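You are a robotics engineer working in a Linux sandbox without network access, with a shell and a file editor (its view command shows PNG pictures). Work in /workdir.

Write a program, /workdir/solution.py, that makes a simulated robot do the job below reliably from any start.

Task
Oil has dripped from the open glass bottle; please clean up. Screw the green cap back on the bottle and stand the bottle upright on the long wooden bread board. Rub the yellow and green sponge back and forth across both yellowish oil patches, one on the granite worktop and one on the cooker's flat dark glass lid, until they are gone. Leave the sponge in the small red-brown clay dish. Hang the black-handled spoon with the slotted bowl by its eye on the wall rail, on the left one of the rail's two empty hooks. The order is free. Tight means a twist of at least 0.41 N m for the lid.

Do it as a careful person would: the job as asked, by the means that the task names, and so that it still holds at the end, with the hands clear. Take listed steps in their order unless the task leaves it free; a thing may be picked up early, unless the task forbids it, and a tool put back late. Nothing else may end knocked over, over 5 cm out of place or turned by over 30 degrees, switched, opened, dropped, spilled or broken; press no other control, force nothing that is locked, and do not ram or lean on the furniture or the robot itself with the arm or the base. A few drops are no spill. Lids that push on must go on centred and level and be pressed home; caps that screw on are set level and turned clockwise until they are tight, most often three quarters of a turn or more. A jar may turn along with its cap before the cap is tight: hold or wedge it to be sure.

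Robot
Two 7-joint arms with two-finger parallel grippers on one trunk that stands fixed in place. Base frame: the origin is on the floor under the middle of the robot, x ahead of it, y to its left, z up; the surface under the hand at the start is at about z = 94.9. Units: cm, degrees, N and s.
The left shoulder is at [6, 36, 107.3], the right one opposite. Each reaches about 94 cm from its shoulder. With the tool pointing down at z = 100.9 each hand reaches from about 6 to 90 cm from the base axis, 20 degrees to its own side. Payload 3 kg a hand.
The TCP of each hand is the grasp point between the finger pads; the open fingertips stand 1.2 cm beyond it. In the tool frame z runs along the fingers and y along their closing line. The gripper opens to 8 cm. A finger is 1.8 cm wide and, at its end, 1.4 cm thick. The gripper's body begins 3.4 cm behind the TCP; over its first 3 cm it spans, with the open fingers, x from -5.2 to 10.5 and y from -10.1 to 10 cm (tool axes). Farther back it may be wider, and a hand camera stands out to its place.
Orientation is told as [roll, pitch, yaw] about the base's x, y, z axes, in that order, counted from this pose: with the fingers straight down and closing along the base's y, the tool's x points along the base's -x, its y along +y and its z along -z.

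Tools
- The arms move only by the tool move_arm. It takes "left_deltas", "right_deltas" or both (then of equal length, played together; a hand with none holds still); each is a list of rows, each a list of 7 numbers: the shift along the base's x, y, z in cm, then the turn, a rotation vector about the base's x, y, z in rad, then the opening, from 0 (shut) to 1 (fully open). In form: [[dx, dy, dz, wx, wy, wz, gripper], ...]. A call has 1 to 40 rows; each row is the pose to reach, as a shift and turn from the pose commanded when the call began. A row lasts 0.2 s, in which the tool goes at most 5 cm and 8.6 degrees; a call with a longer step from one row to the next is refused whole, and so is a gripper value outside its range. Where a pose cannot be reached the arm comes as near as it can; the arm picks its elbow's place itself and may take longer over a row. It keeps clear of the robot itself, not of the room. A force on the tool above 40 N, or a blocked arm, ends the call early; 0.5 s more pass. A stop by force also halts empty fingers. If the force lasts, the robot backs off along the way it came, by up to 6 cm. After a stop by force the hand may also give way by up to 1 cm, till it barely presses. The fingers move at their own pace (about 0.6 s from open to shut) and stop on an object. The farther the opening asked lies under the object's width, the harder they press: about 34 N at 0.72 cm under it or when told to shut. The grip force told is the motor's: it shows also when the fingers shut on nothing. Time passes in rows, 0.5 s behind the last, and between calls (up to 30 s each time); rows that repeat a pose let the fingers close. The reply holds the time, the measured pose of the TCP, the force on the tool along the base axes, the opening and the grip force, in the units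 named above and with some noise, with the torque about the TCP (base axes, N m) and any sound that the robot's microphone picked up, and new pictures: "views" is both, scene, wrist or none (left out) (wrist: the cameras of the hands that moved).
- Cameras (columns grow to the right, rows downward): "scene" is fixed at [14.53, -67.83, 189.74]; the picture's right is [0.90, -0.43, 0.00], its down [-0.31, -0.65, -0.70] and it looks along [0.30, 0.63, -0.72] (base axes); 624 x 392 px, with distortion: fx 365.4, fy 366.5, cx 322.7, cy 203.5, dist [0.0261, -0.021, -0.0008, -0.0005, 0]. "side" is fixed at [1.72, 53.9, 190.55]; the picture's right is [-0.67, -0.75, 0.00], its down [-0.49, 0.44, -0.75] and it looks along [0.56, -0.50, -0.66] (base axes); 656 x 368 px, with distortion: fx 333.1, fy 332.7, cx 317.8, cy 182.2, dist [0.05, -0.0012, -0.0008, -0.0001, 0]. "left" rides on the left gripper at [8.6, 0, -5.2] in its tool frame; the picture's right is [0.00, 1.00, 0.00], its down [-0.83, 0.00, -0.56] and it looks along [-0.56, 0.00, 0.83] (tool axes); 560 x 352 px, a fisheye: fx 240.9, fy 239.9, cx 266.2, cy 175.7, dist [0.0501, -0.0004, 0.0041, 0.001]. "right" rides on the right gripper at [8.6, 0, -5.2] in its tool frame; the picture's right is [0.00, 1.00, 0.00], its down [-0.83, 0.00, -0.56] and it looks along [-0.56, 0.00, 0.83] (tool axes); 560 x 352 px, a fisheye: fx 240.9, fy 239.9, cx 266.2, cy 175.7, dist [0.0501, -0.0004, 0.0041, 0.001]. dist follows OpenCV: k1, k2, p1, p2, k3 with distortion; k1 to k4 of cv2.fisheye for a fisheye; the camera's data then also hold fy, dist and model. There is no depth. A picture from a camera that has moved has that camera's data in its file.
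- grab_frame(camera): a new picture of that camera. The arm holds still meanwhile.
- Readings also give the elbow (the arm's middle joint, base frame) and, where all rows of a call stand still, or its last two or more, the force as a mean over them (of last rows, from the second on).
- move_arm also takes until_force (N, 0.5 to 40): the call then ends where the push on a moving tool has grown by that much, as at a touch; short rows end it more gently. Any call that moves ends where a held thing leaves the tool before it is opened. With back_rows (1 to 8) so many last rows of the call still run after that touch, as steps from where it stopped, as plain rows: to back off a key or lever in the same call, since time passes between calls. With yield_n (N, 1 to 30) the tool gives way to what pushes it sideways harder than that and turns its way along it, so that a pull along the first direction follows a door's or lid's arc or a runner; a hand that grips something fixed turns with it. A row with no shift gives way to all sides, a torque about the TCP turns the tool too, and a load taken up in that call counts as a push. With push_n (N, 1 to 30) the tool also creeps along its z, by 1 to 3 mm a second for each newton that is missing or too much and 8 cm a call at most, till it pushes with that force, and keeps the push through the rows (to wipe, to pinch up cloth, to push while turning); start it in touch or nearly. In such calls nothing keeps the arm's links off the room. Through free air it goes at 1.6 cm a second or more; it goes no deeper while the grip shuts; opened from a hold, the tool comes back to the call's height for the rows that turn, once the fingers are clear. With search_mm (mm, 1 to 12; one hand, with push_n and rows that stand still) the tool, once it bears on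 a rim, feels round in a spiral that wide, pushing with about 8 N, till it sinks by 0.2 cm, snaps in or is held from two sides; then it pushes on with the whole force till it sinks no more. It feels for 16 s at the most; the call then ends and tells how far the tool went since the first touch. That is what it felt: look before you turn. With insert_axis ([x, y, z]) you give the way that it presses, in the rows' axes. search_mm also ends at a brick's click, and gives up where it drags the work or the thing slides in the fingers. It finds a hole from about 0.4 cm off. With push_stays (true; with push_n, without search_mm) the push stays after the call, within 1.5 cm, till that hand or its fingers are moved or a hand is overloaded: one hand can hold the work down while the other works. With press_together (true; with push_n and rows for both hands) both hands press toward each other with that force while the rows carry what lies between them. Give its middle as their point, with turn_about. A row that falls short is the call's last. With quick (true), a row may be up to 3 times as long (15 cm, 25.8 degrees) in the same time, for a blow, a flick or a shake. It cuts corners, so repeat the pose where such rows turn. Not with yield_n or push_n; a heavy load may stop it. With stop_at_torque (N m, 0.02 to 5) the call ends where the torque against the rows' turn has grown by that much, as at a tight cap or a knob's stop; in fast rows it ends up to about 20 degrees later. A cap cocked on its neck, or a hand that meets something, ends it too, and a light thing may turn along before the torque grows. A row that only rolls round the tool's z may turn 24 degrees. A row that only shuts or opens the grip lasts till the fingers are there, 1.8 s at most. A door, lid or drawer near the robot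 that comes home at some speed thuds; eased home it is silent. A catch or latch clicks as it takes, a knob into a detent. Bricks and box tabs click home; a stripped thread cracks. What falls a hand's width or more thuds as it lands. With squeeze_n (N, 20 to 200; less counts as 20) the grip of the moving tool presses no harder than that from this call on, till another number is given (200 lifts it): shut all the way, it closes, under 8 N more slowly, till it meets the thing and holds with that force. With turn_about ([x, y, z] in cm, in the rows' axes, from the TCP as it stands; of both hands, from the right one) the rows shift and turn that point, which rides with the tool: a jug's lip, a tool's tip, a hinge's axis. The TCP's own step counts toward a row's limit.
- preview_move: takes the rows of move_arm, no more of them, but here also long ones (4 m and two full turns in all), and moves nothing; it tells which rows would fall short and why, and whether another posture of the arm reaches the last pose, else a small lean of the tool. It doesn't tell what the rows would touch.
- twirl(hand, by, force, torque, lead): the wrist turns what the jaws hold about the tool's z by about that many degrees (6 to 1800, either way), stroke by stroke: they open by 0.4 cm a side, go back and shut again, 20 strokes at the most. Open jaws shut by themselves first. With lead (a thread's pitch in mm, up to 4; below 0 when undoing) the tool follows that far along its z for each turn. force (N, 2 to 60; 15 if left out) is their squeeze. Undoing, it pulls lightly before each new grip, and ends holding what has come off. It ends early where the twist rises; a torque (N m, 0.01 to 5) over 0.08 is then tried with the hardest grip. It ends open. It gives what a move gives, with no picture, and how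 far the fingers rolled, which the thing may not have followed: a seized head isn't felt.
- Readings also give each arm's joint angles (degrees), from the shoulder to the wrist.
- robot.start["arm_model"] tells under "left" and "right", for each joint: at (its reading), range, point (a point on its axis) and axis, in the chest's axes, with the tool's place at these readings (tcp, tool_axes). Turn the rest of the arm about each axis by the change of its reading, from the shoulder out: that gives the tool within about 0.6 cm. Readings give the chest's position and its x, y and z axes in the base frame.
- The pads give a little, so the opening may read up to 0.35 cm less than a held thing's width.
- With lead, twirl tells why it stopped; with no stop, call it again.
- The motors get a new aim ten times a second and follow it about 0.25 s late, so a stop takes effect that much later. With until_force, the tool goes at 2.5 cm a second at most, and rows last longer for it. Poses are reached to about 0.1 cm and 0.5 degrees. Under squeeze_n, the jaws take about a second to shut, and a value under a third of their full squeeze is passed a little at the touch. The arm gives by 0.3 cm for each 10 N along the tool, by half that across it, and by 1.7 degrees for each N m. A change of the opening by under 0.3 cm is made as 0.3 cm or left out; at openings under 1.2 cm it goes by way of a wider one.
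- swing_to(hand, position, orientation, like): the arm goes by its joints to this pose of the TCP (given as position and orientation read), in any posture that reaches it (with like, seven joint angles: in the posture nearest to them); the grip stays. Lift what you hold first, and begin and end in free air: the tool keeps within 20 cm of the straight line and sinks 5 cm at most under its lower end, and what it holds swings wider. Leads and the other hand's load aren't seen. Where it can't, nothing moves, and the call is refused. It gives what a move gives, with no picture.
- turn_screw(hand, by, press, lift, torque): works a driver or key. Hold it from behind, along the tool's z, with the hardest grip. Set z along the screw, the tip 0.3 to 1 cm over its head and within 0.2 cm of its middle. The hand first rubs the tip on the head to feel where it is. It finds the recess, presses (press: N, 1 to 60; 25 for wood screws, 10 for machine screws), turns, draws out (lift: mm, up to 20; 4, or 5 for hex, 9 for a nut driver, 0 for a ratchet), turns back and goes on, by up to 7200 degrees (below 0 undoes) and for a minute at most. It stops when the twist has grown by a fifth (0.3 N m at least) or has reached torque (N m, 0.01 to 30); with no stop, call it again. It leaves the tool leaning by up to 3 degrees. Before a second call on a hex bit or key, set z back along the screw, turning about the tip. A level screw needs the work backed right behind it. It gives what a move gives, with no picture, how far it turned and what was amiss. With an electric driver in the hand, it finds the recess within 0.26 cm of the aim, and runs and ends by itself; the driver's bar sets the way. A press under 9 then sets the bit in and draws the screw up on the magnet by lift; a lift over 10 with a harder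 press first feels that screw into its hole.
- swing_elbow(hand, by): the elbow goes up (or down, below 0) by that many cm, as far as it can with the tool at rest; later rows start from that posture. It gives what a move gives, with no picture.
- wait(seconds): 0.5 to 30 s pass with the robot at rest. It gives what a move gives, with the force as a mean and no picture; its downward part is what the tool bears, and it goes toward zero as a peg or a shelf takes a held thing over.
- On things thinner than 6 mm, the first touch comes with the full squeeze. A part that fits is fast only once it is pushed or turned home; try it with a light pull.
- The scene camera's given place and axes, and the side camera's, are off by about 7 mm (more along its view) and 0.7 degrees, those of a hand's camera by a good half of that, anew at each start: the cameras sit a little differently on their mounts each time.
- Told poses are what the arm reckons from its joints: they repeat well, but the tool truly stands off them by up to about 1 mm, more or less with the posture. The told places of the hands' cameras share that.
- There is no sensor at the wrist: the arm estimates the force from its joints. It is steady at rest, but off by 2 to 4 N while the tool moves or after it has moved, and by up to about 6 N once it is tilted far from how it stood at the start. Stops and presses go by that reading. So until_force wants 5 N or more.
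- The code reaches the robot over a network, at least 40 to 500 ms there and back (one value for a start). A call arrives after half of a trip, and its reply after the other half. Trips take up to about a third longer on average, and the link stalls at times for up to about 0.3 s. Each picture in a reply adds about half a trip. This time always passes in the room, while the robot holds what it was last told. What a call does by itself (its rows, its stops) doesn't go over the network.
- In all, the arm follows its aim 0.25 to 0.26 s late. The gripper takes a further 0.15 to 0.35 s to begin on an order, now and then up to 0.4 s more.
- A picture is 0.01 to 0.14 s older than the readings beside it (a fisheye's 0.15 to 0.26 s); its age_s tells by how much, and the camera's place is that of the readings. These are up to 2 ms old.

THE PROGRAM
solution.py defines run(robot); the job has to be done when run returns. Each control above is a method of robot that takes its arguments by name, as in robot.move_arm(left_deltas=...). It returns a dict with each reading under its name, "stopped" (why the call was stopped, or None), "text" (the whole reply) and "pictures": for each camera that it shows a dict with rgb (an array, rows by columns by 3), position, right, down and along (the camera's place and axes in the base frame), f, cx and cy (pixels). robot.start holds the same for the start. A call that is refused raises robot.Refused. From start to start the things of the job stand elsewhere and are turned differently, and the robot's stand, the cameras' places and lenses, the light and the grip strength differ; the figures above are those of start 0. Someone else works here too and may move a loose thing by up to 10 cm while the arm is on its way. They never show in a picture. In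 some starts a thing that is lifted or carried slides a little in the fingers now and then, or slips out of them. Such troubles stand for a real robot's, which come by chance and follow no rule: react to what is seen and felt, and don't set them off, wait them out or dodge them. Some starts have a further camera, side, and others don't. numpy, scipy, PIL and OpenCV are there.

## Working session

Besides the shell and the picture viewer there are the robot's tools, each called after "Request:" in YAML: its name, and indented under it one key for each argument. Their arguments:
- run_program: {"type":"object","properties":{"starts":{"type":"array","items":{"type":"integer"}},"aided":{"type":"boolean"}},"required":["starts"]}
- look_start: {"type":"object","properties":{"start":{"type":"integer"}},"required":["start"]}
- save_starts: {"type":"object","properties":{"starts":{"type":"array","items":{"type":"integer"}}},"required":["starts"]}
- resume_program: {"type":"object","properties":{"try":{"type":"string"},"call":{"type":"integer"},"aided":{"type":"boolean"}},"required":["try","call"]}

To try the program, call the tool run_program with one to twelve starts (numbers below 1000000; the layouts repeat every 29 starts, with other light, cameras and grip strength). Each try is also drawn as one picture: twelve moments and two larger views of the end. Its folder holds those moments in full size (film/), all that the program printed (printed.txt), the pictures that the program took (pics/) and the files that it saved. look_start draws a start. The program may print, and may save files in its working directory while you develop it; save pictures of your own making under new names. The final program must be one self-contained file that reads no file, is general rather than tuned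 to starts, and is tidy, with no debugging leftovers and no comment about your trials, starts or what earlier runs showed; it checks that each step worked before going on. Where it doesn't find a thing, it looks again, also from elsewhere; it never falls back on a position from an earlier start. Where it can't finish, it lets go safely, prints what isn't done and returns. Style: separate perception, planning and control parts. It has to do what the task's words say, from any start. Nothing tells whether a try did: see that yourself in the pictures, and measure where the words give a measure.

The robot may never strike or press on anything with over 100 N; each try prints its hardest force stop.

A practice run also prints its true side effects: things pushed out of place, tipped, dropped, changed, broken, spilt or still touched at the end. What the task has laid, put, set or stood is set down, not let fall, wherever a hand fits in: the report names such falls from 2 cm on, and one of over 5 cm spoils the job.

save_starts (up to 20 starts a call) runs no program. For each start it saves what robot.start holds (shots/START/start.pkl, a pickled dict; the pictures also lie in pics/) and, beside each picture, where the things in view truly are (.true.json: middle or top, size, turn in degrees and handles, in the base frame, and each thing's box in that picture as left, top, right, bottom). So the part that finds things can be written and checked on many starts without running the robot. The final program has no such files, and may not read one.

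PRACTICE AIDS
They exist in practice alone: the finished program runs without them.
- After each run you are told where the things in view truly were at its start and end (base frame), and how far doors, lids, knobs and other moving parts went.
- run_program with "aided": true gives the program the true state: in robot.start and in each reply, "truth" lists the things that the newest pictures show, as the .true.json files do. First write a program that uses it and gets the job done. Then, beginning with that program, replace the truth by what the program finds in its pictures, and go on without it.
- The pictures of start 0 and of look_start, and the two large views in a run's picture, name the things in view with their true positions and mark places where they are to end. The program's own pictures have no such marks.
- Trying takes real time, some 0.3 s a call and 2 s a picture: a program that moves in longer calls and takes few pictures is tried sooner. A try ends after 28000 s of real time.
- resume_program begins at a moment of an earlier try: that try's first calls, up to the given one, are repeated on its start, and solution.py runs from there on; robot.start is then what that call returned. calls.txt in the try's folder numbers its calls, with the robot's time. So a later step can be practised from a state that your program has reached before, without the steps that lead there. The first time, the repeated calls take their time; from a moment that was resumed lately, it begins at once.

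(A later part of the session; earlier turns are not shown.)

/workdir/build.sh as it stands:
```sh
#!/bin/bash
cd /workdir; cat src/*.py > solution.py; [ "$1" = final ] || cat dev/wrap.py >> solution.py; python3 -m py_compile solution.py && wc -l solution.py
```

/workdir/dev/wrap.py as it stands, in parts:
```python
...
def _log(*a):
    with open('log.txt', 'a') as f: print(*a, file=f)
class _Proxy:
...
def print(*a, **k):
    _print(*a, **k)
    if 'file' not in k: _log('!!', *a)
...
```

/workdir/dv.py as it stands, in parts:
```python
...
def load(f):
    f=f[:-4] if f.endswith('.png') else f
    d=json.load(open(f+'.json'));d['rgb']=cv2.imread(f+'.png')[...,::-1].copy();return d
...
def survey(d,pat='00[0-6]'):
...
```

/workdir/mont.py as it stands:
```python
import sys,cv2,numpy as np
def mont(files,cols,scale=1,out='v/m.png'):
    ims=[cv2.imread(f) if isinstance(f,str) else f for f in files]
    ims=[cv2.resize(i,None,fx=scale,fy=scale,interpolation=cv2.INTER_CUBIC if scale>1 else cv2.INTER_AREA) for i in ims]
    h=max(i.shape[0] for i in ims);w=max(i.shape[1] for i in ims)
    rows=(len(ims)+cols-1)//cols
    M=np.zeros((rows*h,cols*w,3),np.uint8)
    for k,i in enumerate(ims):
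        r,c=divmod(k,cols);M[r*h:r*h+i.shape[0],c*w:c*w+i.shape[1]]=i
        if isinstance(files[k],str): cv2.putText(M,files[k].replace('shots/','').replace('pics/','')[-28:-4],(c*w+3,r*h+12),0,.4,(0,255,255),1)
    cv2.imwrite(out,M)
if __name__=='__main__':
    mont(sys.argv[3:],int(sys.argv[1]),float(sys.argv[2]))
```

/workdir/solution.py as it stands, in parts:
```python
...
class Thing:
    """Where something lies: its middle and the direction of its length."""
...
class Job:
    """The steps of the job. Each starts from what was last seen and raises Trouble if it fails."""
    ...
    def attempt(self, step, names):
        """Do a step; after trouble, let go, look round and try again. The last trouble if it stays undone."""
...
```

```bash
cd /workdir; sed -n 420,520p src/h_job.py; cat src/g_rig.py
```

```text
        tip, crook = self.hook + HOOK_TIP, self.hook + HOOK_CROOK
        places = tip - 1.5 * EX, tip + 0.3 * EX, crook + 0.3 * EZ, crook - 1.4 * EZ
        before, over_tip, over_crook, under_crook = (threading_pose(eye, depth, place) for place in places)
        self.rig.move(hand, before, speed=5.0)
        if not self.rig.feel(hand, over_tip, 1.5, force=8.0) and not self.rig.feel(hand, over_crook, 1.5, force=8.0):
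            if self.rig.feel(hand, under_crook, 0.6):
                self.check_hold(hand)
                return True
            self.rig.move(hand, over_crook, over_tip, speed=2.0)
        self.rig.move(hand, before, tool, speed=3.0)
        return False

    def hang_spoon(self):
        if self.hook is None:
            self.survey_rail()
        if self.hook is None:
            raise Trouble("the hook wasn't found")
        self.known("spoon")
        if not spoon_is_handy(self.things, self.hook):
            self.retrieve_spoon()
        hand = plan_hanger(self.things, self.hook)
        path = hanging_path(hand, self.hook)
        self.fetch(hand, "spoon")
        depth = self.rig.pose(hand).position[2] - self.things["spoon"].centre[2]
        self.rig.move(hand, *lifting_path(hand, self.rig.pose(hand), path[0]), speed=14.0)
        self.check_hold(hand)
        self.go(hand, path[0])
        try:
            self.rig.move(hand, *path[1:])
            if not any(self.thread_eye(hand, depth) for _ in range(2)):
                raise Trouble("the spoon's eye didn't go over the hook")
            self.rig.grip(hand, HOLDS["spoon"].opening)
            del self.held[hand]
            self.rig.move(hand, self.rig.pose(hand).drawn_back(4.0), path[-1].drawn_back(6.0), speed=8.0)
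            if not any(spoon_hangs(*self.rig.look(hand), self.hook) for _ in range(4)):
                raise Trouble("the spoon doesn't hang on its hook")
        finally:
            here = self.rig.pose(hand).position
            self.rig.move(hand, *[pose for pose in path[:0:-1] if pose.position[0] < here[0]], path[0])

    # -------------------------------------------------------------------------- the whole

    def attempt(self, step, names):
        """Do a step; after trouble, let go, look round and try again. The last trouble if it stays undone."""
        trouble = None
        for _ in range(ATTEMPTS):
            try:
                if trouble:
                    self.survey([name for name in names if name != "cap" or self.cap_state == "off"],
                                SURFACES.keys() - self.patches.keys())
                step()
                return None
            except Exception as error:  # whatever went wrong, the hands have to be made safe
                trouble = error
                print(f"Trouble: {trouble}.")
                for hand in sorted(HANDS, key=self.held.__contains__):
                    with suppress(Trouble):
                        self.let_go(hand)
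        return trouble

    def look_round(self):
        self.rig.move_both(mirrored(32, 22, 138))
        self.survey(THINGS, SURFACES)
        self.survey_rail()

    def look_back(self):
        self.check_bottle()
        self.go("right", READY["right"])

    def do(self):
        """Do the whole job; a list of what isn't done."""
        self.attempt(self.look_round, [])
        steps = [
            ("the bottle isn't capped and on the board", self.cap_bottle, ["board", "dish", "bottle", "cap", "sponge"]),
            ("the oil isn't wiped up", self.wipe_patches, ["dish", "sponge"]),
            ("the sponge isn't in the dish", self.stow_sponge, ["dish", "sponge"]),
            ("the spoon isn't on its hook", self.hang_spoon, ["dish", "spoon"]),
            ("the bottle doesn't stand upright", self.look_back, ["bottle"]),
        ]
        troubles = [(failure, self.attempt(step, names)) for failure, step, names in steps]
        return [f"{failure} ({trouble})" for failure, trouble in troubles if trouble]


def run(robot):
    undone = Job(robot).do()
    print("Not done: " + "; ".join(undone) + "." if undone else "The job is done.")
# ======================================================================================
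# Control: the arms
# ======================================================================================

ROW_TIME, ROW_TURN = 0.2, 8.0
MOST_ROWS, MOST_TURN = 40, 175.0  # in one call


def eased_shares(length):
    """Shares of a way that is `length` full rows long, with a gentle start and end."""
    for count in itertools.count(1):
        steps = np.minimum(np.minimum(np.arange(count) + 1, count - np.arange(count)), 3) / 3
        if steps.sum() >= length:
            return np.cumsum(steps) / steps.sum()


def rows_between(start, goal, speed):
    turning = np.degrees(np.linalg.norm(rotation_between(start.axes, goal.axes)))
    length = max(distance(start.position, goal.position) / (speed * ROW_TIME), turning / ROW_TURN)
    return [start.towards(goal, share) for share in eased_shares(length)] if length > 0.002 else []


class Rig:
    """The robot, commanded in poses."""

    def __init__(self, robot):
        self.robot = robot
        self.reading = robot.start
        self.opening = {hand: FULL_OPENING for hand in HANDS}
        self.mount = {hand: np.zeros(6) for hand in HANDS}
        self.balance = {hand: np.ones(3) for hand in HANDS}
        self.ready_posture = {}

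    def call(self, control, **arguments):
        try:
            self.reading = getattr(self.robot, control)(**arguments)
        except self.robot.Refused as refusal:
            raise Trouble(f"the robot refused to move: {refusal}") from None
        return self.reading

    def pose(self, hand):
        turned = Rotation.from_euler("xyz", self.reading[f"{hand}_orientation"], degrees=True).as_matrix()
        return Pose(np.array(self.reading[f"{hand}_position"], float), turned @ DOWN)

    def width(self, hand):
        return self.reading[f"{hand}_grip_width"]

    def rows(self, hand, track):
        """As many rows as fit into one call, for a track that begins where the hand is."""
        rows, gripper = [], self.opening[hand] / FULL_OPENING
        for pose in track[1:MOST_ROWS + 1]:
            rotation = rotation_between(track[0].axes, pose.axes)
            if np.linalg.norm(rotation) > np.radians(MOST_TURN):
                break
            rows.append(np.hstack([pose.position - track[0].position, rotation, gripper]).tolist())
        return rows

    def play(self, tracks, **options):
        """Lead hands through equally many poses, a row each; the reason if that was stopped."""
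        tracks = {hand: [self.pose(hand)] + track for hand, track in tracks.items()}
        while True:
            rows = {hand: self.rows(hand, track) for hand, track in tracks.items()}
            count = min(map(len, rows.values()))
            if count == 0:
                return None
            deltas = {f"{hand}_deltas": rows[hand][:count] for hand in rows}
            stopped = self.call("move_arm", **deltas, **options)["stopped"]
            if stopped:
                return stopped
            tracks = {hand: track[count:] for hand, track in tracks.items()}

    def move(self, hand, *poses, speed=22.0, **options):
        legs = zip((self.pose(hand),) + poses, poses)
        track = [row for start, goal in legs for row in rows_between(start, goal, speed)]
        stopped = self.play({hand: track}, **options)
        if stopped or distance(self.pose(hand).position, poses[-1].position) > 2.0:
            raise Trouble(f"the {hand} arm didn't get where it was sent: {stopped or 'it fell short'}")

    def move_both(self, goals):
        tracks = {hand: rows_between(self.pose(hand), goal, 22.0) for hand, goal in goals.items()}
        count = max(map(len, tracks.values()))
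        stopped = self.play({hand: track + [goals[hand]] * (count - len(track)) for hand, track in tracks.items()})
        if stopped:
            raise Trouble(f"the arms didn't get where they were sent: {stopped}")

    def get_ready(self):
        """Take both hands to their ready poses, and elbows that have wandered back to where they first were."""
        self.move_both(READY)
        for hand in HANDS:
            joints = np.array(self.reading[f"{hand}_joint angles"], float)
            posture = self.ready_posture.setdefault(hand, joints)
            if np.abs(joints - posture).max() > 14:
                with suppress(Trouble):
                    self.call("swing_to", hand=hand, position=READY[hand].position.tolist(), orientation=[0, 0, 0],
                              like=posture.tolist())

    def feel(self, hand, goal, speed, force=6.0):
        """Go slowly towards a pose; whether a touch ended that."""
        start = self.pose(hand)
        count = min(int(distance(start.position, goal.position) / (speed * ROW_TIME)) + 1, MOST_ROWS)
        return bool(self.play({hand: [start.towards(goal, (n + 1) / count) for n in range(count)]}, until_force=force))

    def grip(self, hand, opening, squeeze=200):
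        self.opening[hand] = opening
        self.play({hand: [self.pose(hand)] * 2}, squeeze_n=squeeze)

    def look(self, *hands):
        """What these hands' cameras see once the arms are at rest."""
        self.play({hand: [self.pose(hand)] for hand in hands}, views="wrist")
        return [View(hand, self.reading["pictures"][hand], self.mount[hand], self.balance[hand]) for hand in hands]

    def calibrate(self, views):
        self.mount = calibrate_mounts(views)
        self.balance = {hand: calibrate_balance([view for view in views if view.hand == hand]) for hand in HANDS}
        for view in views:
            view.rgb *= self.balance[view.hand]
```

```bash
cd /workdir; cat src/f_plan.py
```

```text
# ======================================================================================
# Planning: reach and clearance
# ======================================================================================

SHOULDER = {hand: np.array([6.0, 36.0 * SIDE[hand], 107.3]) for hand in HANDS}
WRIST_BACK, WRIST_ASIDE, WRIST_TURN = 20.7, 8.8, 160.0
LEAST_STRETCH, FULL_STRETCH = 25.5, 70.6  # from shoulder to wrist, with some play left in the elbow
TRAVEL_LEVEL = BOARD_TOP + BOTTLE_HEIGHT + 5.5
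CABINET_UNDERSIDE, CABINET_BEARING, CABINET_DISTANCE = 152.0, 70.0, 63.0  # the wall cabinet on the left

# Each thing is made of upright prisms: offset along its length, half sizes, rounding, top over its middle.
PRISMS = {
    "bottle": [(0, (0, 0), BOTTLE_RADIUS, 19.5), (0, (0, 0), CAP_RADIUS, BOTTLE_HEIGHT + 0.4)],
    "cap": [(0, (0, 0), CAP_RADIUS, CAP_HEIGHT / 2)],
    "sponge": [(0, np.divide(SPONGE_SIZE[:2], 2), 0, SPONGE_SIZE[2] / 2)],
    "dish": [(0, (0, 0), DISH_RADIUS + 1.2, 0.3)],
    "board": [(0, np.divide(BOARD_SIZE[:2], 2), 0, 0.3)],
    "oil": [(0, (0, 0), 2.5, 0.0)],
    "spoon": [(5.0, (13.0, 0.3), 0.8, 0.5), (HANDLE_TO_BOWL, (1.0, 0), BOWL_RADIUS, 0.9)],
}


@dataclass
class Hold:
    """How a thing is taken from above."""
    offset: tuple  # the TCP from the thing's middle: along its length and up
    opening: float
    widths: tuple  # the least and the most that the grip reads when it holds the thing
    squeeze: float
    hover: float  # the height of the close look before the grip
    headroom: float = 1.4  # under the carried thing, which may slide down in the fingers


HOLDS = {
    "bottle": Hold((0.0, BOTTLE_HEIGHT - 1.7), FULL_OPENING, (2.2, 3.6), 200, 7.0, 2.8),
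    "cap": Hold((0.0, CAP_HEIGHT / 2), 5.2, (2.85, 3.5), 200, 7.0),
    "sponge": Hold((0.0, 0.4), FULL_OPENING, (1.0, 5.0), 20, 10.5, 2.0),
    "spoon": Hold((-0.8, 0.6), 4.0, (0.5, 1.9), 200, 6.0),
}


def wrist_place(hand, pose):
    flange = pose.drawn_back(WRIST_BACK).position
    aside = (SHOULDER[hand] - flange) @ pose.axes * (1, 1, 0)
    return flange + WRIST_ASIDE * pose.axes @ unit(aside)


def stretch(hand, pose):
    return distance(wrist_place(hand, pose), SHOULDER[hand])


def spare_reach(hand, pose):
    return min(FULL_STRETCH - stretch(hand, pose), stretch(hand, pose) - LEAST_STRETCH)


def fouls_cabinet(hand, pose):
    wrist = wrist_place(hand, pose)
    return wrist[2] > CABINET_UNDERSIDE - 10 and wrist @ heading(CABINET_BEARING) > CABINET_DISTANCE - 19


def within_reach(hand, pose):
    """The pose, drawn in towards the shoulder and out from under the wall cabinet as far as need be."""
    while stretch(hand, pose) > FULL_STRETCH:
        pose = pose.shifted(0.25 * unit(at_height(SHOULDER[hand] - pose.position, 0)))
    while fouls_cabinet(hand, pose):
        pose = pose.shifted(-0.25 * heading(CABINET_BEARING))
    return pose


def arm_balls(hand, pose, opening):
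    """Balls that enclose fingers, hand, camera, wrist and forearm: a middle and a radius in each row."""
    local = [(8, 0, -6.6, 2.8), (4, 0, -9, 3), (0, 0, -12, 6), (0, 0, -18, 5.5), (0, 0, -24, 5.5)]
    local += [(x, y, -6.6, 3.2) for x in (-2, 0) for y in (-7, -3.5, 0, 3.5, 7)]
    for side in (1, -1):
        local += [(0, side * (opening / 2 + 0.7), 0.3, 1.0), (0, side * (opening / 2 + 2.0), -2.2, 1.5)]
    local = np.array(local)
    wrist = wrist_place(hand, pose)
    forearm = [(*(wrist + along * unit(SHOULDER[hand] + 30 * EZ - wrist)), radius)
               for along, radius in ((0, 12), (10, 12), (22, 9))]
    return np.vstack([np.column_stack([pose.place(local[:, :3]), local[:, 3]]), forearm])


def footprint_balls(name, thing):
    """Balls that cover a thing where it would lie."""
    balls = []
    for offset, (half_length, half_width), rounding, _ in PRISMS[name]:
        for along in np.linspace(offset - half_length, offset + half_length, int(half_length) + 1):
            balls.append((*at_height(thing.centre + along * heading(thing.yaw), WORKTOP), half_width + rounding))
    return np.array(balls)


def outside(thing, half_sizes, points, offset=0.0):
    """How far points lie outside a level rectangle; below 0 inside it."""
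    beyond = np.abs(((points - thing.centre) @ turn(EZ, thing.yaw))[..., :2] - (offset, 0)) - half_sizes
    return np.linalg.norm(np.maximum(beyond, 0), axis=-1) + np.minimum(beyond.max(axis=-1), 0)


def clearance(things, balls, but=()):
    """The least gap between the balls and the things."""
    gaps = [100.0]
    for name, thing in things.items():
        for offset, half_sizes, rounding, top in PRISMS[name] if name not in but else ():
            aside = outside(thing, half_sizes, balls[:, :3], offset) - rounding
            over = balls[:, 2] - thing.centre[2] - top
            gap = np.where((aside > 0) & (over > 0), np.hypot(aside, over), np.maximum(aside, over))
            gaps.append((gap - balls[:, 3]).min())
    return min(gaps)


def along_path(poses, count=6):
    return [a.towards(b, share) for a, b in zip(poses, poses[1:]) for share in np.linspace(0, 1, count)]


def gap_to_bottle(things, balls):
    return clearance(things, balls, but=things.keys() - {"bottle"})


def middle_yaw(hand, pose):
    """The yaw of a downward tool here, with the wrist in the middle of its range."""
    return bearing(pose.position - SHOULDER[hand]) - 45 * SIDE[hand]


def tool_yaw(hand, pose):
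    """The yaw of a downward tool, counted within the turn that this hand's wrist allows."""
    middle = middle_yaw(hand, pose)
    return middle + wrap(bearing(pose.axes[:, 1]) - 90 - middle)


def route(things, hand, start, goal, but=()):
    """Poses that lead a downward tool to a goal: low where that is clear, else over the bottle's height."""
    halfway = (tool_yaw(hand, start) + tool_yaw(hand, goal)) / 2
    for level in (0, TRAVEL_LEVEL):
        level = min(max(level, start.position[2], goal.position[2]), TRAVEL_LEVEL)
        first, last = (within_reach(hand, pose.at_height(max(level, pose.position[2]))) for pose in (start, goal))
        poses = [first, last, goal]
        if abs(halfway - tool_yaw(hand, start)) > 80:
            poses.insert(1, Pose((first.position + last.position) / 2, pointing_down(halfway)))
        balls = np.vstack([arm_balls(hand, pose, FULL_OPENING) for pose in along_path(poses[:-1], 12)])
        if clearance(things, balls, but) > 3.0:
            break
    return poses


# ======================================================================================
# Planning: the poses of the job
# ======================================================================================

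def mirrored(x, y, z, pitch=0.0, yaw=0.0):
    """A pose of the left hand, and its mirror image for the right."""
    return {hand: Pose(np.array([x, SIDE[hand] * y, z], float), pointing_down(SIDE[hand] * yaw, pitch))
            for hand in HANDS}


READY = mirrored(40, 20, 127)
PARKED = {"left": mirrored(34, 42, 121)["left"], "right": mirrored(38, 57, 127)["right"]}
WORKTOP_VIEWS = [mirrored(48, 18, 127, 30), mirrored(45, 24, 127, 15, -75), READY, mirrored(48, 18, 127, 25, 75)]
FURTHER_WORKTOP_VIEWS = [mirrored(62, 16, 129, -8, -25), mirrored(64, 25, 129, -8), mirrored(36, 31, 127, 20), READY]
RAIL_VIEWS = [mirrored(48, 22, 139, -55), mirrored(52, 14, 139, -55)]
FURTHER_RAIL_VIEWS = [mirrored(56, 18, 137, -55), mirrored(60, 14, 136, -60)]
HOLDER_SHORTFALL = 0.4  # the left TCP stays this far short of the bottle's axis, which keeps the palm off the glass


def hold_pose(name, thing, yaw):
    along, up = HOLDS[name].offset
    return Pose(thing.centre + along * heading(thing.yaw) + up * EZ, pointing_down(yaw))


def plan_grasp(things, hand, name):
    """The grasp from above that keeps clear of the other things with the least turn of the wrist."""
    thing = things[name]
    natural = 0.8 * bearing(thing.centre - SHOULDER[hand])
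    yaws = {"spoon": [thing.yaw], "sponge": [thing.yaw, thing.yaw + 180]}.get(name, np.arange(-90, 91, 15))

    def merit(pose):
        gap = clearance(things, arm_balls(hand, pose, HOLDS[name].opening), but=[name])
        return min(gap, 1.2) - abs(tool_yaw(hand, pose) - natural) / 200

    return max((hold_pose(name, thing, yaw) for yaw in yaws), key=merit)


def plan_rest(things, name, hands):
    """A free place on the granite for a held thing, where these hands reach it."""
    held = things[name]
    yaws = {"spoon": (0, 30, 60, 90), "sponge": (0, 90)}.get(name, (0,))

    def merit(place):
        reach = min(spare_reach(hand, hold_pose(name, place, 0).raised(HOLDS[name].hover)) for hand in hands)
        room = clearance(things, footprint_balls(name, place), but=[name])
        arms = min(clearance(things, arm_balls(hand, hold_pose(name, place, place.yaw).raised(3), FULL_OPENING), [name])
                   for hand in hands)
        return min(reach, room, arms, 5.0) - distance(place.centre, held.centre) / 40 - abs(place.yaw) / 200

    z = {"bottle": WORKTOP, "cap": WORKTOP + CAP_HEIGHT / 2, "sponge": WORKTOP + SPONGE_SIZE[2] / 2,
         "spoon": HANDLE_LEVEL}[name]
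    return max((Thing(np.array([x, y, z]), yaw) for x in range(39, 64, 3) for y in range(-21, 28, 3) for yaw in yaws),
               key=merit)


def carry_height(things, name, goal):
    """How far a thing must be lifted from the worktop to pass over what lies on its way."""
    start = things[name]
    places = [Thing(start.centre + share * (goal.centre - start.centre), start.yaw + share * wrap(goal.yaw - start.yaw))
              for share in np.linspace(0, 1, 30)]
    balls = np.vstack([footprint_balls(name, place) for place in places])
    tops = [thing.centre[2] + PRISMS[other][-1][3] for other, thing in things.items()
            if other not in (name, "bottle") and clearance({other: thing}, balls) < 3.0]
    return max(tops + [BOARD_TOP]) - WORKTOP + HOLDS[name].headroom


def board_places(board):
    """Places where the bottle stands well inside the board."""
    half_length, half_width = np.divide(BOARD_SIZE[:2], 2) - BOTTLE_RADIUS - 2.2
    return [Thing(at_height(board.centre + along * heading(board.yaw) + across * heading(board.yaw + 90), BOARD_TOP))
            for along in np.linspace(-half_length, half_length, 19)
            for across in np.linspace(-half_width, half_width, 7)]


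def holder_path(bottle):
    """The left hand's way to a level grip round the bottle's body."""
    yaw = max(bearing(bottle.centre - SHOULDER["left"]) - 33, -80)
    grip = Pose(bottle.centre + 8.5 * EZ, pointing_level(yaw)).drawn_back(HOLDER_SHORTFALL)
    return [READY["left"].shifted(5 * EX + 4 * EY), grip.drawn_back(22).raised(12), grip.drawn_back(10), grip]


def plan_righting(tool, width, top):
    """How far the bottle leans towards the hand that holds its body, and the pose that tips it upright."""
    ahead = unit(at_height(tool.axes[:, 2], 0))
    past_fingertips = np.sqrt(max((BOTTLE_RADIUS - 0.15) ** 2 - (width / 2) ** 2, 0))
    gripped = tool.place([0, 0, FINGERTIP + past_fingertips if past_fingertips else HOLDER_SHORTFALL])
    lean = np.degrees(np.arctan2((gripped - top) @ ahead, top[2] - gripped[2]))
    foot = gripped + (top - gripped) * (BOARD_TOP - gripped[2]) / (top[2] - gripped[2])
    pivot = foot - np.sign(lean) * BOTTLE_RADIUS * ahead
    wrist_room = 8.0 - np.degrees(np.arcsin(tool.axes[2, 2]))
    tipping = turn(np.cross(EZ, ahead), max(lean, -wrist_room))
    return lean, Pose(pivot + tipping @ (tool.position - pivot), tipping @ tool.axes)


def capper_pose(bottle):
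    return Pose(bottle.centre + (BOTTLE_HEIGHT + 4.0) * EZ, pointing_down())


def watcher_pose(bottle):
    """A pose from which the right camera looks down on the bottle's top ahead of it."""
    yaw = bearing(bottle.centre - SHOULDER["right"])
    return Pose(bottle.centre - 3 * heading(yaw) + (BOTTLE_HEIGHT + 8) * EZ, pointing_down(yaw, -20))


def plan_capping_place(things):
    """Where on the board the left hand can hold the bottle and the right hand fetch and turn the cap."""
    board = things["board"]
    fetching = arm_balls("right", hold_pose("cap", things["cap"], 0), HOLDS["cap"].opening) if "cap" in things else None

    def merit(place):
        room = clearance(things, footprint_balls("bottle", place), but=["bottle", "board"])
        if fetching is not None:
            room = min(room, clearance({"bottle": place}, fetching))
        inside = -outside(board, np.divide(BOARD_SIZE[:2], 2), place.centre) - BOTTLE_RADIUS
        reach = min(spare_reach("right", capper_pose(place)), spare_reach("left", holder_path(place)[-1]) - 2)
        return min(room, inside, reach) + 0.02 * (inside + reach)

    return max(board_places(board), key=merit)


def hanging_path(hand, hook):
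    """The way on which the hand turns the spoon upright and brings its eye before the hook."""
    side, z = SIDE[hand], (hook + HOOK_TIP)[2] - HANDLE_TO_EYE - HOLDS["spoon"].offset[0]
    halfway = turn(unit(EX - EZ), 90 * side) @ DOWN
    steps = [((-37, 22), DOWN), ((-26, 14), halfway), ((-14, 6), pointing_level(0)), ((-6, 0), pointing_level(0))]
    return [Pose(at_height(hook + (x, side * y, 0), z - 2 * (axes is DOWN)), axes) for (x, y), axes in steps]


def lifting_path(hand, grasp, goal):
    """The way on which the hand draws the spoon out from under the hanging utensils and lifts it."""
    clear = grasp.raised(4.0).shifted(min(goal.position[0] - grasp.position[0], 0) * EX)
    return [grasp.raised(3.0), clear, within_reach(hand, clear.at_height(goal.position[2]))]


def hanging_reach(hand, hook):
    return spare_reach(hand, hanging_path(hand, hook)[-1].shifted((5.3, 0, -1.7))) - 1.0


def plan_hanger(things, hook):
    """The hand that hangs the spoon: one that reaches the hook, and the spoon too if it can."""
    def merit(hand):
        fetching = spare_reach(hand, hold_pose("spoon", things["spoon"], 0))
        return hanging_reach(hand, hook) > 0, min(fetching, hanging_reach(hand, hook))

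    return max(HANDS, key=merit)


def elbow_room(things, hook, hand, poses):
    """The least play of a downward hand in these poses: in its reach, its wrist, to the bottle and to the utensils."""
    balls = np.vstack([arm_balls(hand, pose, HOLDS["spoon"].opening) for pose in poses])
    wrist = min(WRIST_TURN - abs(tool_yaw(hand, pose) - middle_yaw(hand, pose)) for pose in poses)
    return min(min(spare_reach(hand, pose) for pose in poses), wrist / 5, gap_to_bottle(things, balls),
               hook[0] - 1.0 - (balls[:, 0] + balls[:, 3]).max())


def spine(spoon):
    return spoon.centre + np.linspace(-HANDLE_TO_EYE, HANDLE_TO_BOWL, 20)[:, None] * heading(spoon.yaw)


def spoon_is_handy(things, hook):
    """Whether the spoon lies flat on the granite, where the hand that fetches it gets at the handle."""
    spoon, hand = things["spoon"], plan_hanger(things, hook)
    if "board" in things and outside(things["board"], np.divide(BOARD_SIZE[:2], 2), spine(spoon)).min() < 0:
        return False
    taker = hand if spare_reach(hand, hold_pose("spoon", spoon, 0)) >= 0 else OTHER[hand]
    grasp = hold_pose("spoon", spoon, spoon.yaw)
    return elbow_room(things, hook, taker, [grasp, within_reach(taker, grasp.raised(HOLDS["spoon"].hover))]) > -0.6


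def plan_retrieval(things, hook):
    """A hand that gets at the spoon somewhere, its way to free granite and the spoon's place there; or None."""
    spoon, level = things["spoon"], WORKTOP + DISH_HEIGHT + 3.5
    handy_yaw = -60 * SIDE[plan_hanger(things, hook)]

    def option(hand, along, flip, y):
        def lying(yaw):
            return Thing(np.array([42.0, y, HANDLE_LEVEL]) - HANDLE_TO_SHAFT * heading(yaw), yaw)

        def holding(thing):
            return hold_pose("spoon", thing, thing.yaw + flip).shifted(along * heading(thing.yaw))

        place = lying(handy_yaw)
        yaws = np.linspace(tool_yaw(hand, holding(spoon)), tool_yaw(hand, holding(place)), 5) - flip
        stages = [spoon] + [lying(yaw) for yaw in yaws]
        way = [holding(spoon), *(holding(stage).at_height(level) for stage in stages), holding(place)]
        swept = np.vstack([np.linspace(spine(a), spine(b), 8) for a, b in zip(stages, stages[1:])]).reshape(-1, 3)
        room = min(elbow_room(things, hook, hand, along_path(way)), gap_to_bottle(things, np.insert(swept, 3, 1.0, 1)),
                   clearance(things, footprint_balls("spoon", place), but=["spoon", "oil"]) + 2.0)
        return min(room, 2.5) - along / 100 - np.ptp(yaws) / 1000, (hand, way, place)

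    choices = itertools.product(HANDS, (0.0, 4.0, HANDLE_TO_SHAFT, 15.0), (0, 180), (0.0, 10.0))
    room, plan = max((option(*choice) for choice in choices), key=lambda rated: rated[0])
    return plan if room > -0.8 else None


def plan_final_place(things, hook):
    """Where on the board the capped bottle is out of the way of the work that follows."""
    balls = [arm_balls("right", PARKED["right"], FULL_OPENING)]
    if "sponge" in things:
        balls += [arm_balls("right", hold_pose("sponge", things["sponge"], yaw), FULL_OPENING) for yaw in (-60, 0, 60)]
    if "spoon" in things and hook is not None:
        hand = plan_hanger(things, hook)
        balls.append(arm_balls(hand, hold_pose("spoon", things["spoon"], things["spoon"].yaw), FULL_OPENING))
        path = hanging_path(hand, hook)
        for pose in along_path(path + [path[-1].shifted((6, 0, -2))]):
            spoon = pose.place([(-along, 0, 0) for along in (10, 15, 20, 23)])
            balls += [arm_balls(hand, pose, FULL_OPENING), np.column_stack([spoon, np.full(4, BOWL_RADIUS)])]
    balls, bottle = np.vstack(balls), things["bottle"]
    deepest = max(things["board"].centre[0] + 1, bottle.centre[0])

    def merit(place):
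        way = np.vstack([footprint_balls("bottle", Thing(xyz)) for xyz in np.linspace(bottle.centre, place.centre, 12)])
        room = min(clearance({"bottle": place}, balls), 3 * clearance(things, way, but=["bottle", "board"]))
        reach = spare_reach("left", holder_path(place)[-1])
        return min(room, 3 * reach, 7.0) - distance(place.centre, bottle.centre) / 30

    return max([bottle] + [place for place in board_places(things["board"]) if place.centre[0] <= deepest], key=merit)


def threading_pose(eye, depth, place):
    """The tool's pose with which the spoon hangs straight down and its eye is at this place."""
    tilt = np.degrees(np.arctan2(eye[2] - depth, eye[0]))
    axes = pointing_level(0) @ turn(EY, tilt)
    return Pose(place - axes @ eye, axes)


def plan_sponge_place(things):
    return Thing(at_height(things["dish"].centre, DISH_FLOOR + SPONGE_SIZE[2] / 2))


def rubbing_strokes(patch):
    """The ends of strokes to and fro over the whole patch. They widen, to take up what earlier ones pushed aside."""
    low, high = patch.min(axis=0), patch.max(axis=0)
    middle = (low + high) / 2
    strokes = []
    for count, lane in enumerate((0.0, 0.0, 1.5, -1.5, -2.0, 2.0, 0.0)):
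        beyond = 0.75 * count - 1.5
        strokes.append([(middle[0] + lane, low[1] - beyond), (middle[0] + lane, high[1] + beyond)])
    strokes[-1].append(middle)
    return strokes
```

```bash
cd /workdir; ls v/*937514*; sed -n 125,140p runs/030_start937514/calls.txt | cut -c1-200; grep -nE '^(11[5-9]|12[0-9]|13[0-9]) ' runs/030_start937514/log.txt | cut -c1-260; cat t45.py
```

```text
v/runs_030_start937514_cal.pkl
125 350.4 s move_arm
126 352.3 s move_arm
127 359.1 s move_arm
128 360.2 s move_arm
129 361.2 s move_arm
130 362.9 s move_arm
131 365.3 s move_arm
132 368.2 s move_arm
133 369.5 s swing_to
134 371.4 s move_arm
135 372.2 s move_arm
136 375.4 s move_arm
137 376.2 s move_arm
138 379.4 s move_arm
139 380.2 s move_arm
140 383.4 s move_arm
from dv import *
things=dict(board=Thing(np.array([70,-3.5,96.2]),-89),dish=Thing(np.array([44.3,44.9,98.5])),bottle=Thing(np.array([70,8.2,96.5])),spoon=Thing(np.array([81.9,-6.83,97.3]),-158.8));hook=np.array([84.7,-8,142.6])
t=time.time();h,w,pl=plan_retrieval(things,hook);print(h,pl,time.time()-t,elbow_room(things,hook,h,along_path(w)))
for p in w: print(p.position,tool_yaw(h,p))
things['spoon']=pl;print(spoon_is_handy(things,hook),plan_hanger(things,hook))
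d='runs/030_start937514';vs,mk=survey(d);P=pics(d)
print(find_hook([mk(f) for f in P[10:14]]))
print([ (os.path.basename(f),find_capped_bottle([mk(f)],BOARD_TOP)) for f in P[20:27]])grep: runs/030_start937514/log.txt: No such file or directory
```

```bash
cd /workdir; cat > dev/t_spoon.py <<'E'


def run(robot):
    j = Job(_Proxy(robot)); r = j.rig; j.cap_state = 'tight'; j.calibrated = True
    r.mount, r.balance = CAL
    j.things.update(board=Thing(np.array([70, -3.5, 96.2]), -89), dish=Thing(np.array([44.3, 44.9, 98.5])), bottle=Thing(np.array([69.7, 8.0, 96.5])))
    j.hook = np.array([85.07, -8.05, 142.53])
    j.patches = {'granite': np.array([[30., -60, 94.9]]), 'cooker lid': np.array([[30., -60, 94.9]])}
    try:
        j.survey(['dish', 'spoon'])
        print(j.attempt(j.hang_spoon, ['dish', 'spoon']))
        print(j.attempt(j.look_back, ['bottle']))
    except Exception: _log(_tb.format_exc()); raise
E
cat > mkspoon.py <<'E'
from dv import *
m,b=pickle.load(open('v/runs_030_start937514_cal.pkl','rb'))
os.system('./build.sh; cat dev/t_spoon.py >> solution.py')
open('solution.py','a').write('CAL=[{h:np.array(v) for h,v in x.items()} for x in %r]\n'%([{h:v.tolist() for h,v in x.items()} for x in (m,b)],))
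E
python3 mkspoon.py; tail -3 solution.py
```

```text
1830 solution.py
        print(j.attempt(j.look_back, ['bottle']))
    except Exception: _log(_tb.format_exc()); raise
CAL=[{h:np.array(v) for h,v in x.items()} for x in [{'left': [0.08810251122121225, 0.16934395302586633, -0.28839982674251996, -0.2218953824294037, 0.21592491920330914, -0.3265021758823603], 'right': [-0.2149231735576559, -0.057593678176422865, -0.039504374201558716, -0.09313654422056875, 0.10855471149557872, 0.4739050666056408]}, {'left': [0.8721121549606323, 1.0100445747375488, 1.4636346101760864], 'right': [0.8394981622695923, 0.9163584113121033, 1.352295994758606]}]]
```

Request:
resume_program:
  try: "030_start937514"
  call: 133
  aided: true

```text
start 937514: the program ran to its end; ended at 510 s after 55 calls; force stops 0; side effects: none; picture: runs/031_start937514/film.png
truly, at the start (base frame, cm): screw-top oil bottle middle [46.3, 9.6, 107.3], turned -1.0 degrees; long bread board middle [70.0, -3.5, 95.7], turned -89.0 degrees; sponge middle [44.3, -19.3, 96.5]; small clay dish middle [44.3, 44.9, 96.8], turned 81.0 degrees; slotted spoon middle [66.6, 23.2, 95.7], turned -90.0 degrees; tool rail hook 6 top [84.8, -8.0, 137.1], turned -90.0 degrees
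truly, at the end (base frame, cm): screw-top oil bottle middle [69.5, 8.0, 108.9], turned -31.0 degrees; long bread board middle [70.0, -3.5, 95.7], turned -89.0 degrees; sponge middle [44.3, 44.8, 97.3]; small clay dish middle [44.3, 44.9, 96.8], turned 81.0 degrees; slotted spoon middle [85.1, -8.0, 120.7], turned 77.0 degrees; tool rail hook 6 top [84.8, -8.0, 137.1], turned -90.0 degrees; coffee cup middle [69.2, 58.6, 119.6], turned 71.0 degrees; lid middle [69.5, 8.0, 120.8], turned -14.0 degrees; coffee cup middle [69.2, 61.9, 105.1], turned 7.0 degrees; coffee cup middle [71.5, 64.8, 117.2], turned -58.0 degrees
truly, parts that move: top green drawer slides from 0 (shut) to 390 (open) mm: 0 at the start, 0 to 0 on the way, 0 at the end; oven dial turns from 0 (shut) to 240 (open) degrees: 0 at the start, 0 to 0 on the way, 0 at the end; cooker glass lid turns from 0 (shut) to 90 (open) degrees: -0 at the start, -0 to -0 on the way, -0 at the end; front left burner knob turns from 0 (shut) to 180 (open) degrees: 0 at the start, 0 to 0 on the way, 0 at the end; back left burner knob turns from 0 (shut) to 180 (open) degrees: 0 at the start, 0 to 0 on the way, 0 at the end; middle burner knob turns from 0 (shut) to 180 (open) degrees: 0 at the start, 0 to 0 on the way, 0 at the end; microwave start button slides from 0 (shut) to 3 (open) mm: -0 at the start, -0 to -0 on the way, -0 at the end; microwave stop button slides from 0 (shut) to 3 (open) mm: -0 at the start, -0 to -0 on the way, -0 at the end
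Trouble: the right arm didn't get where it was sent: stopped in row 8 (right hand): the held thing left the tool; the commanded pose is now the measured one.
None
None
```

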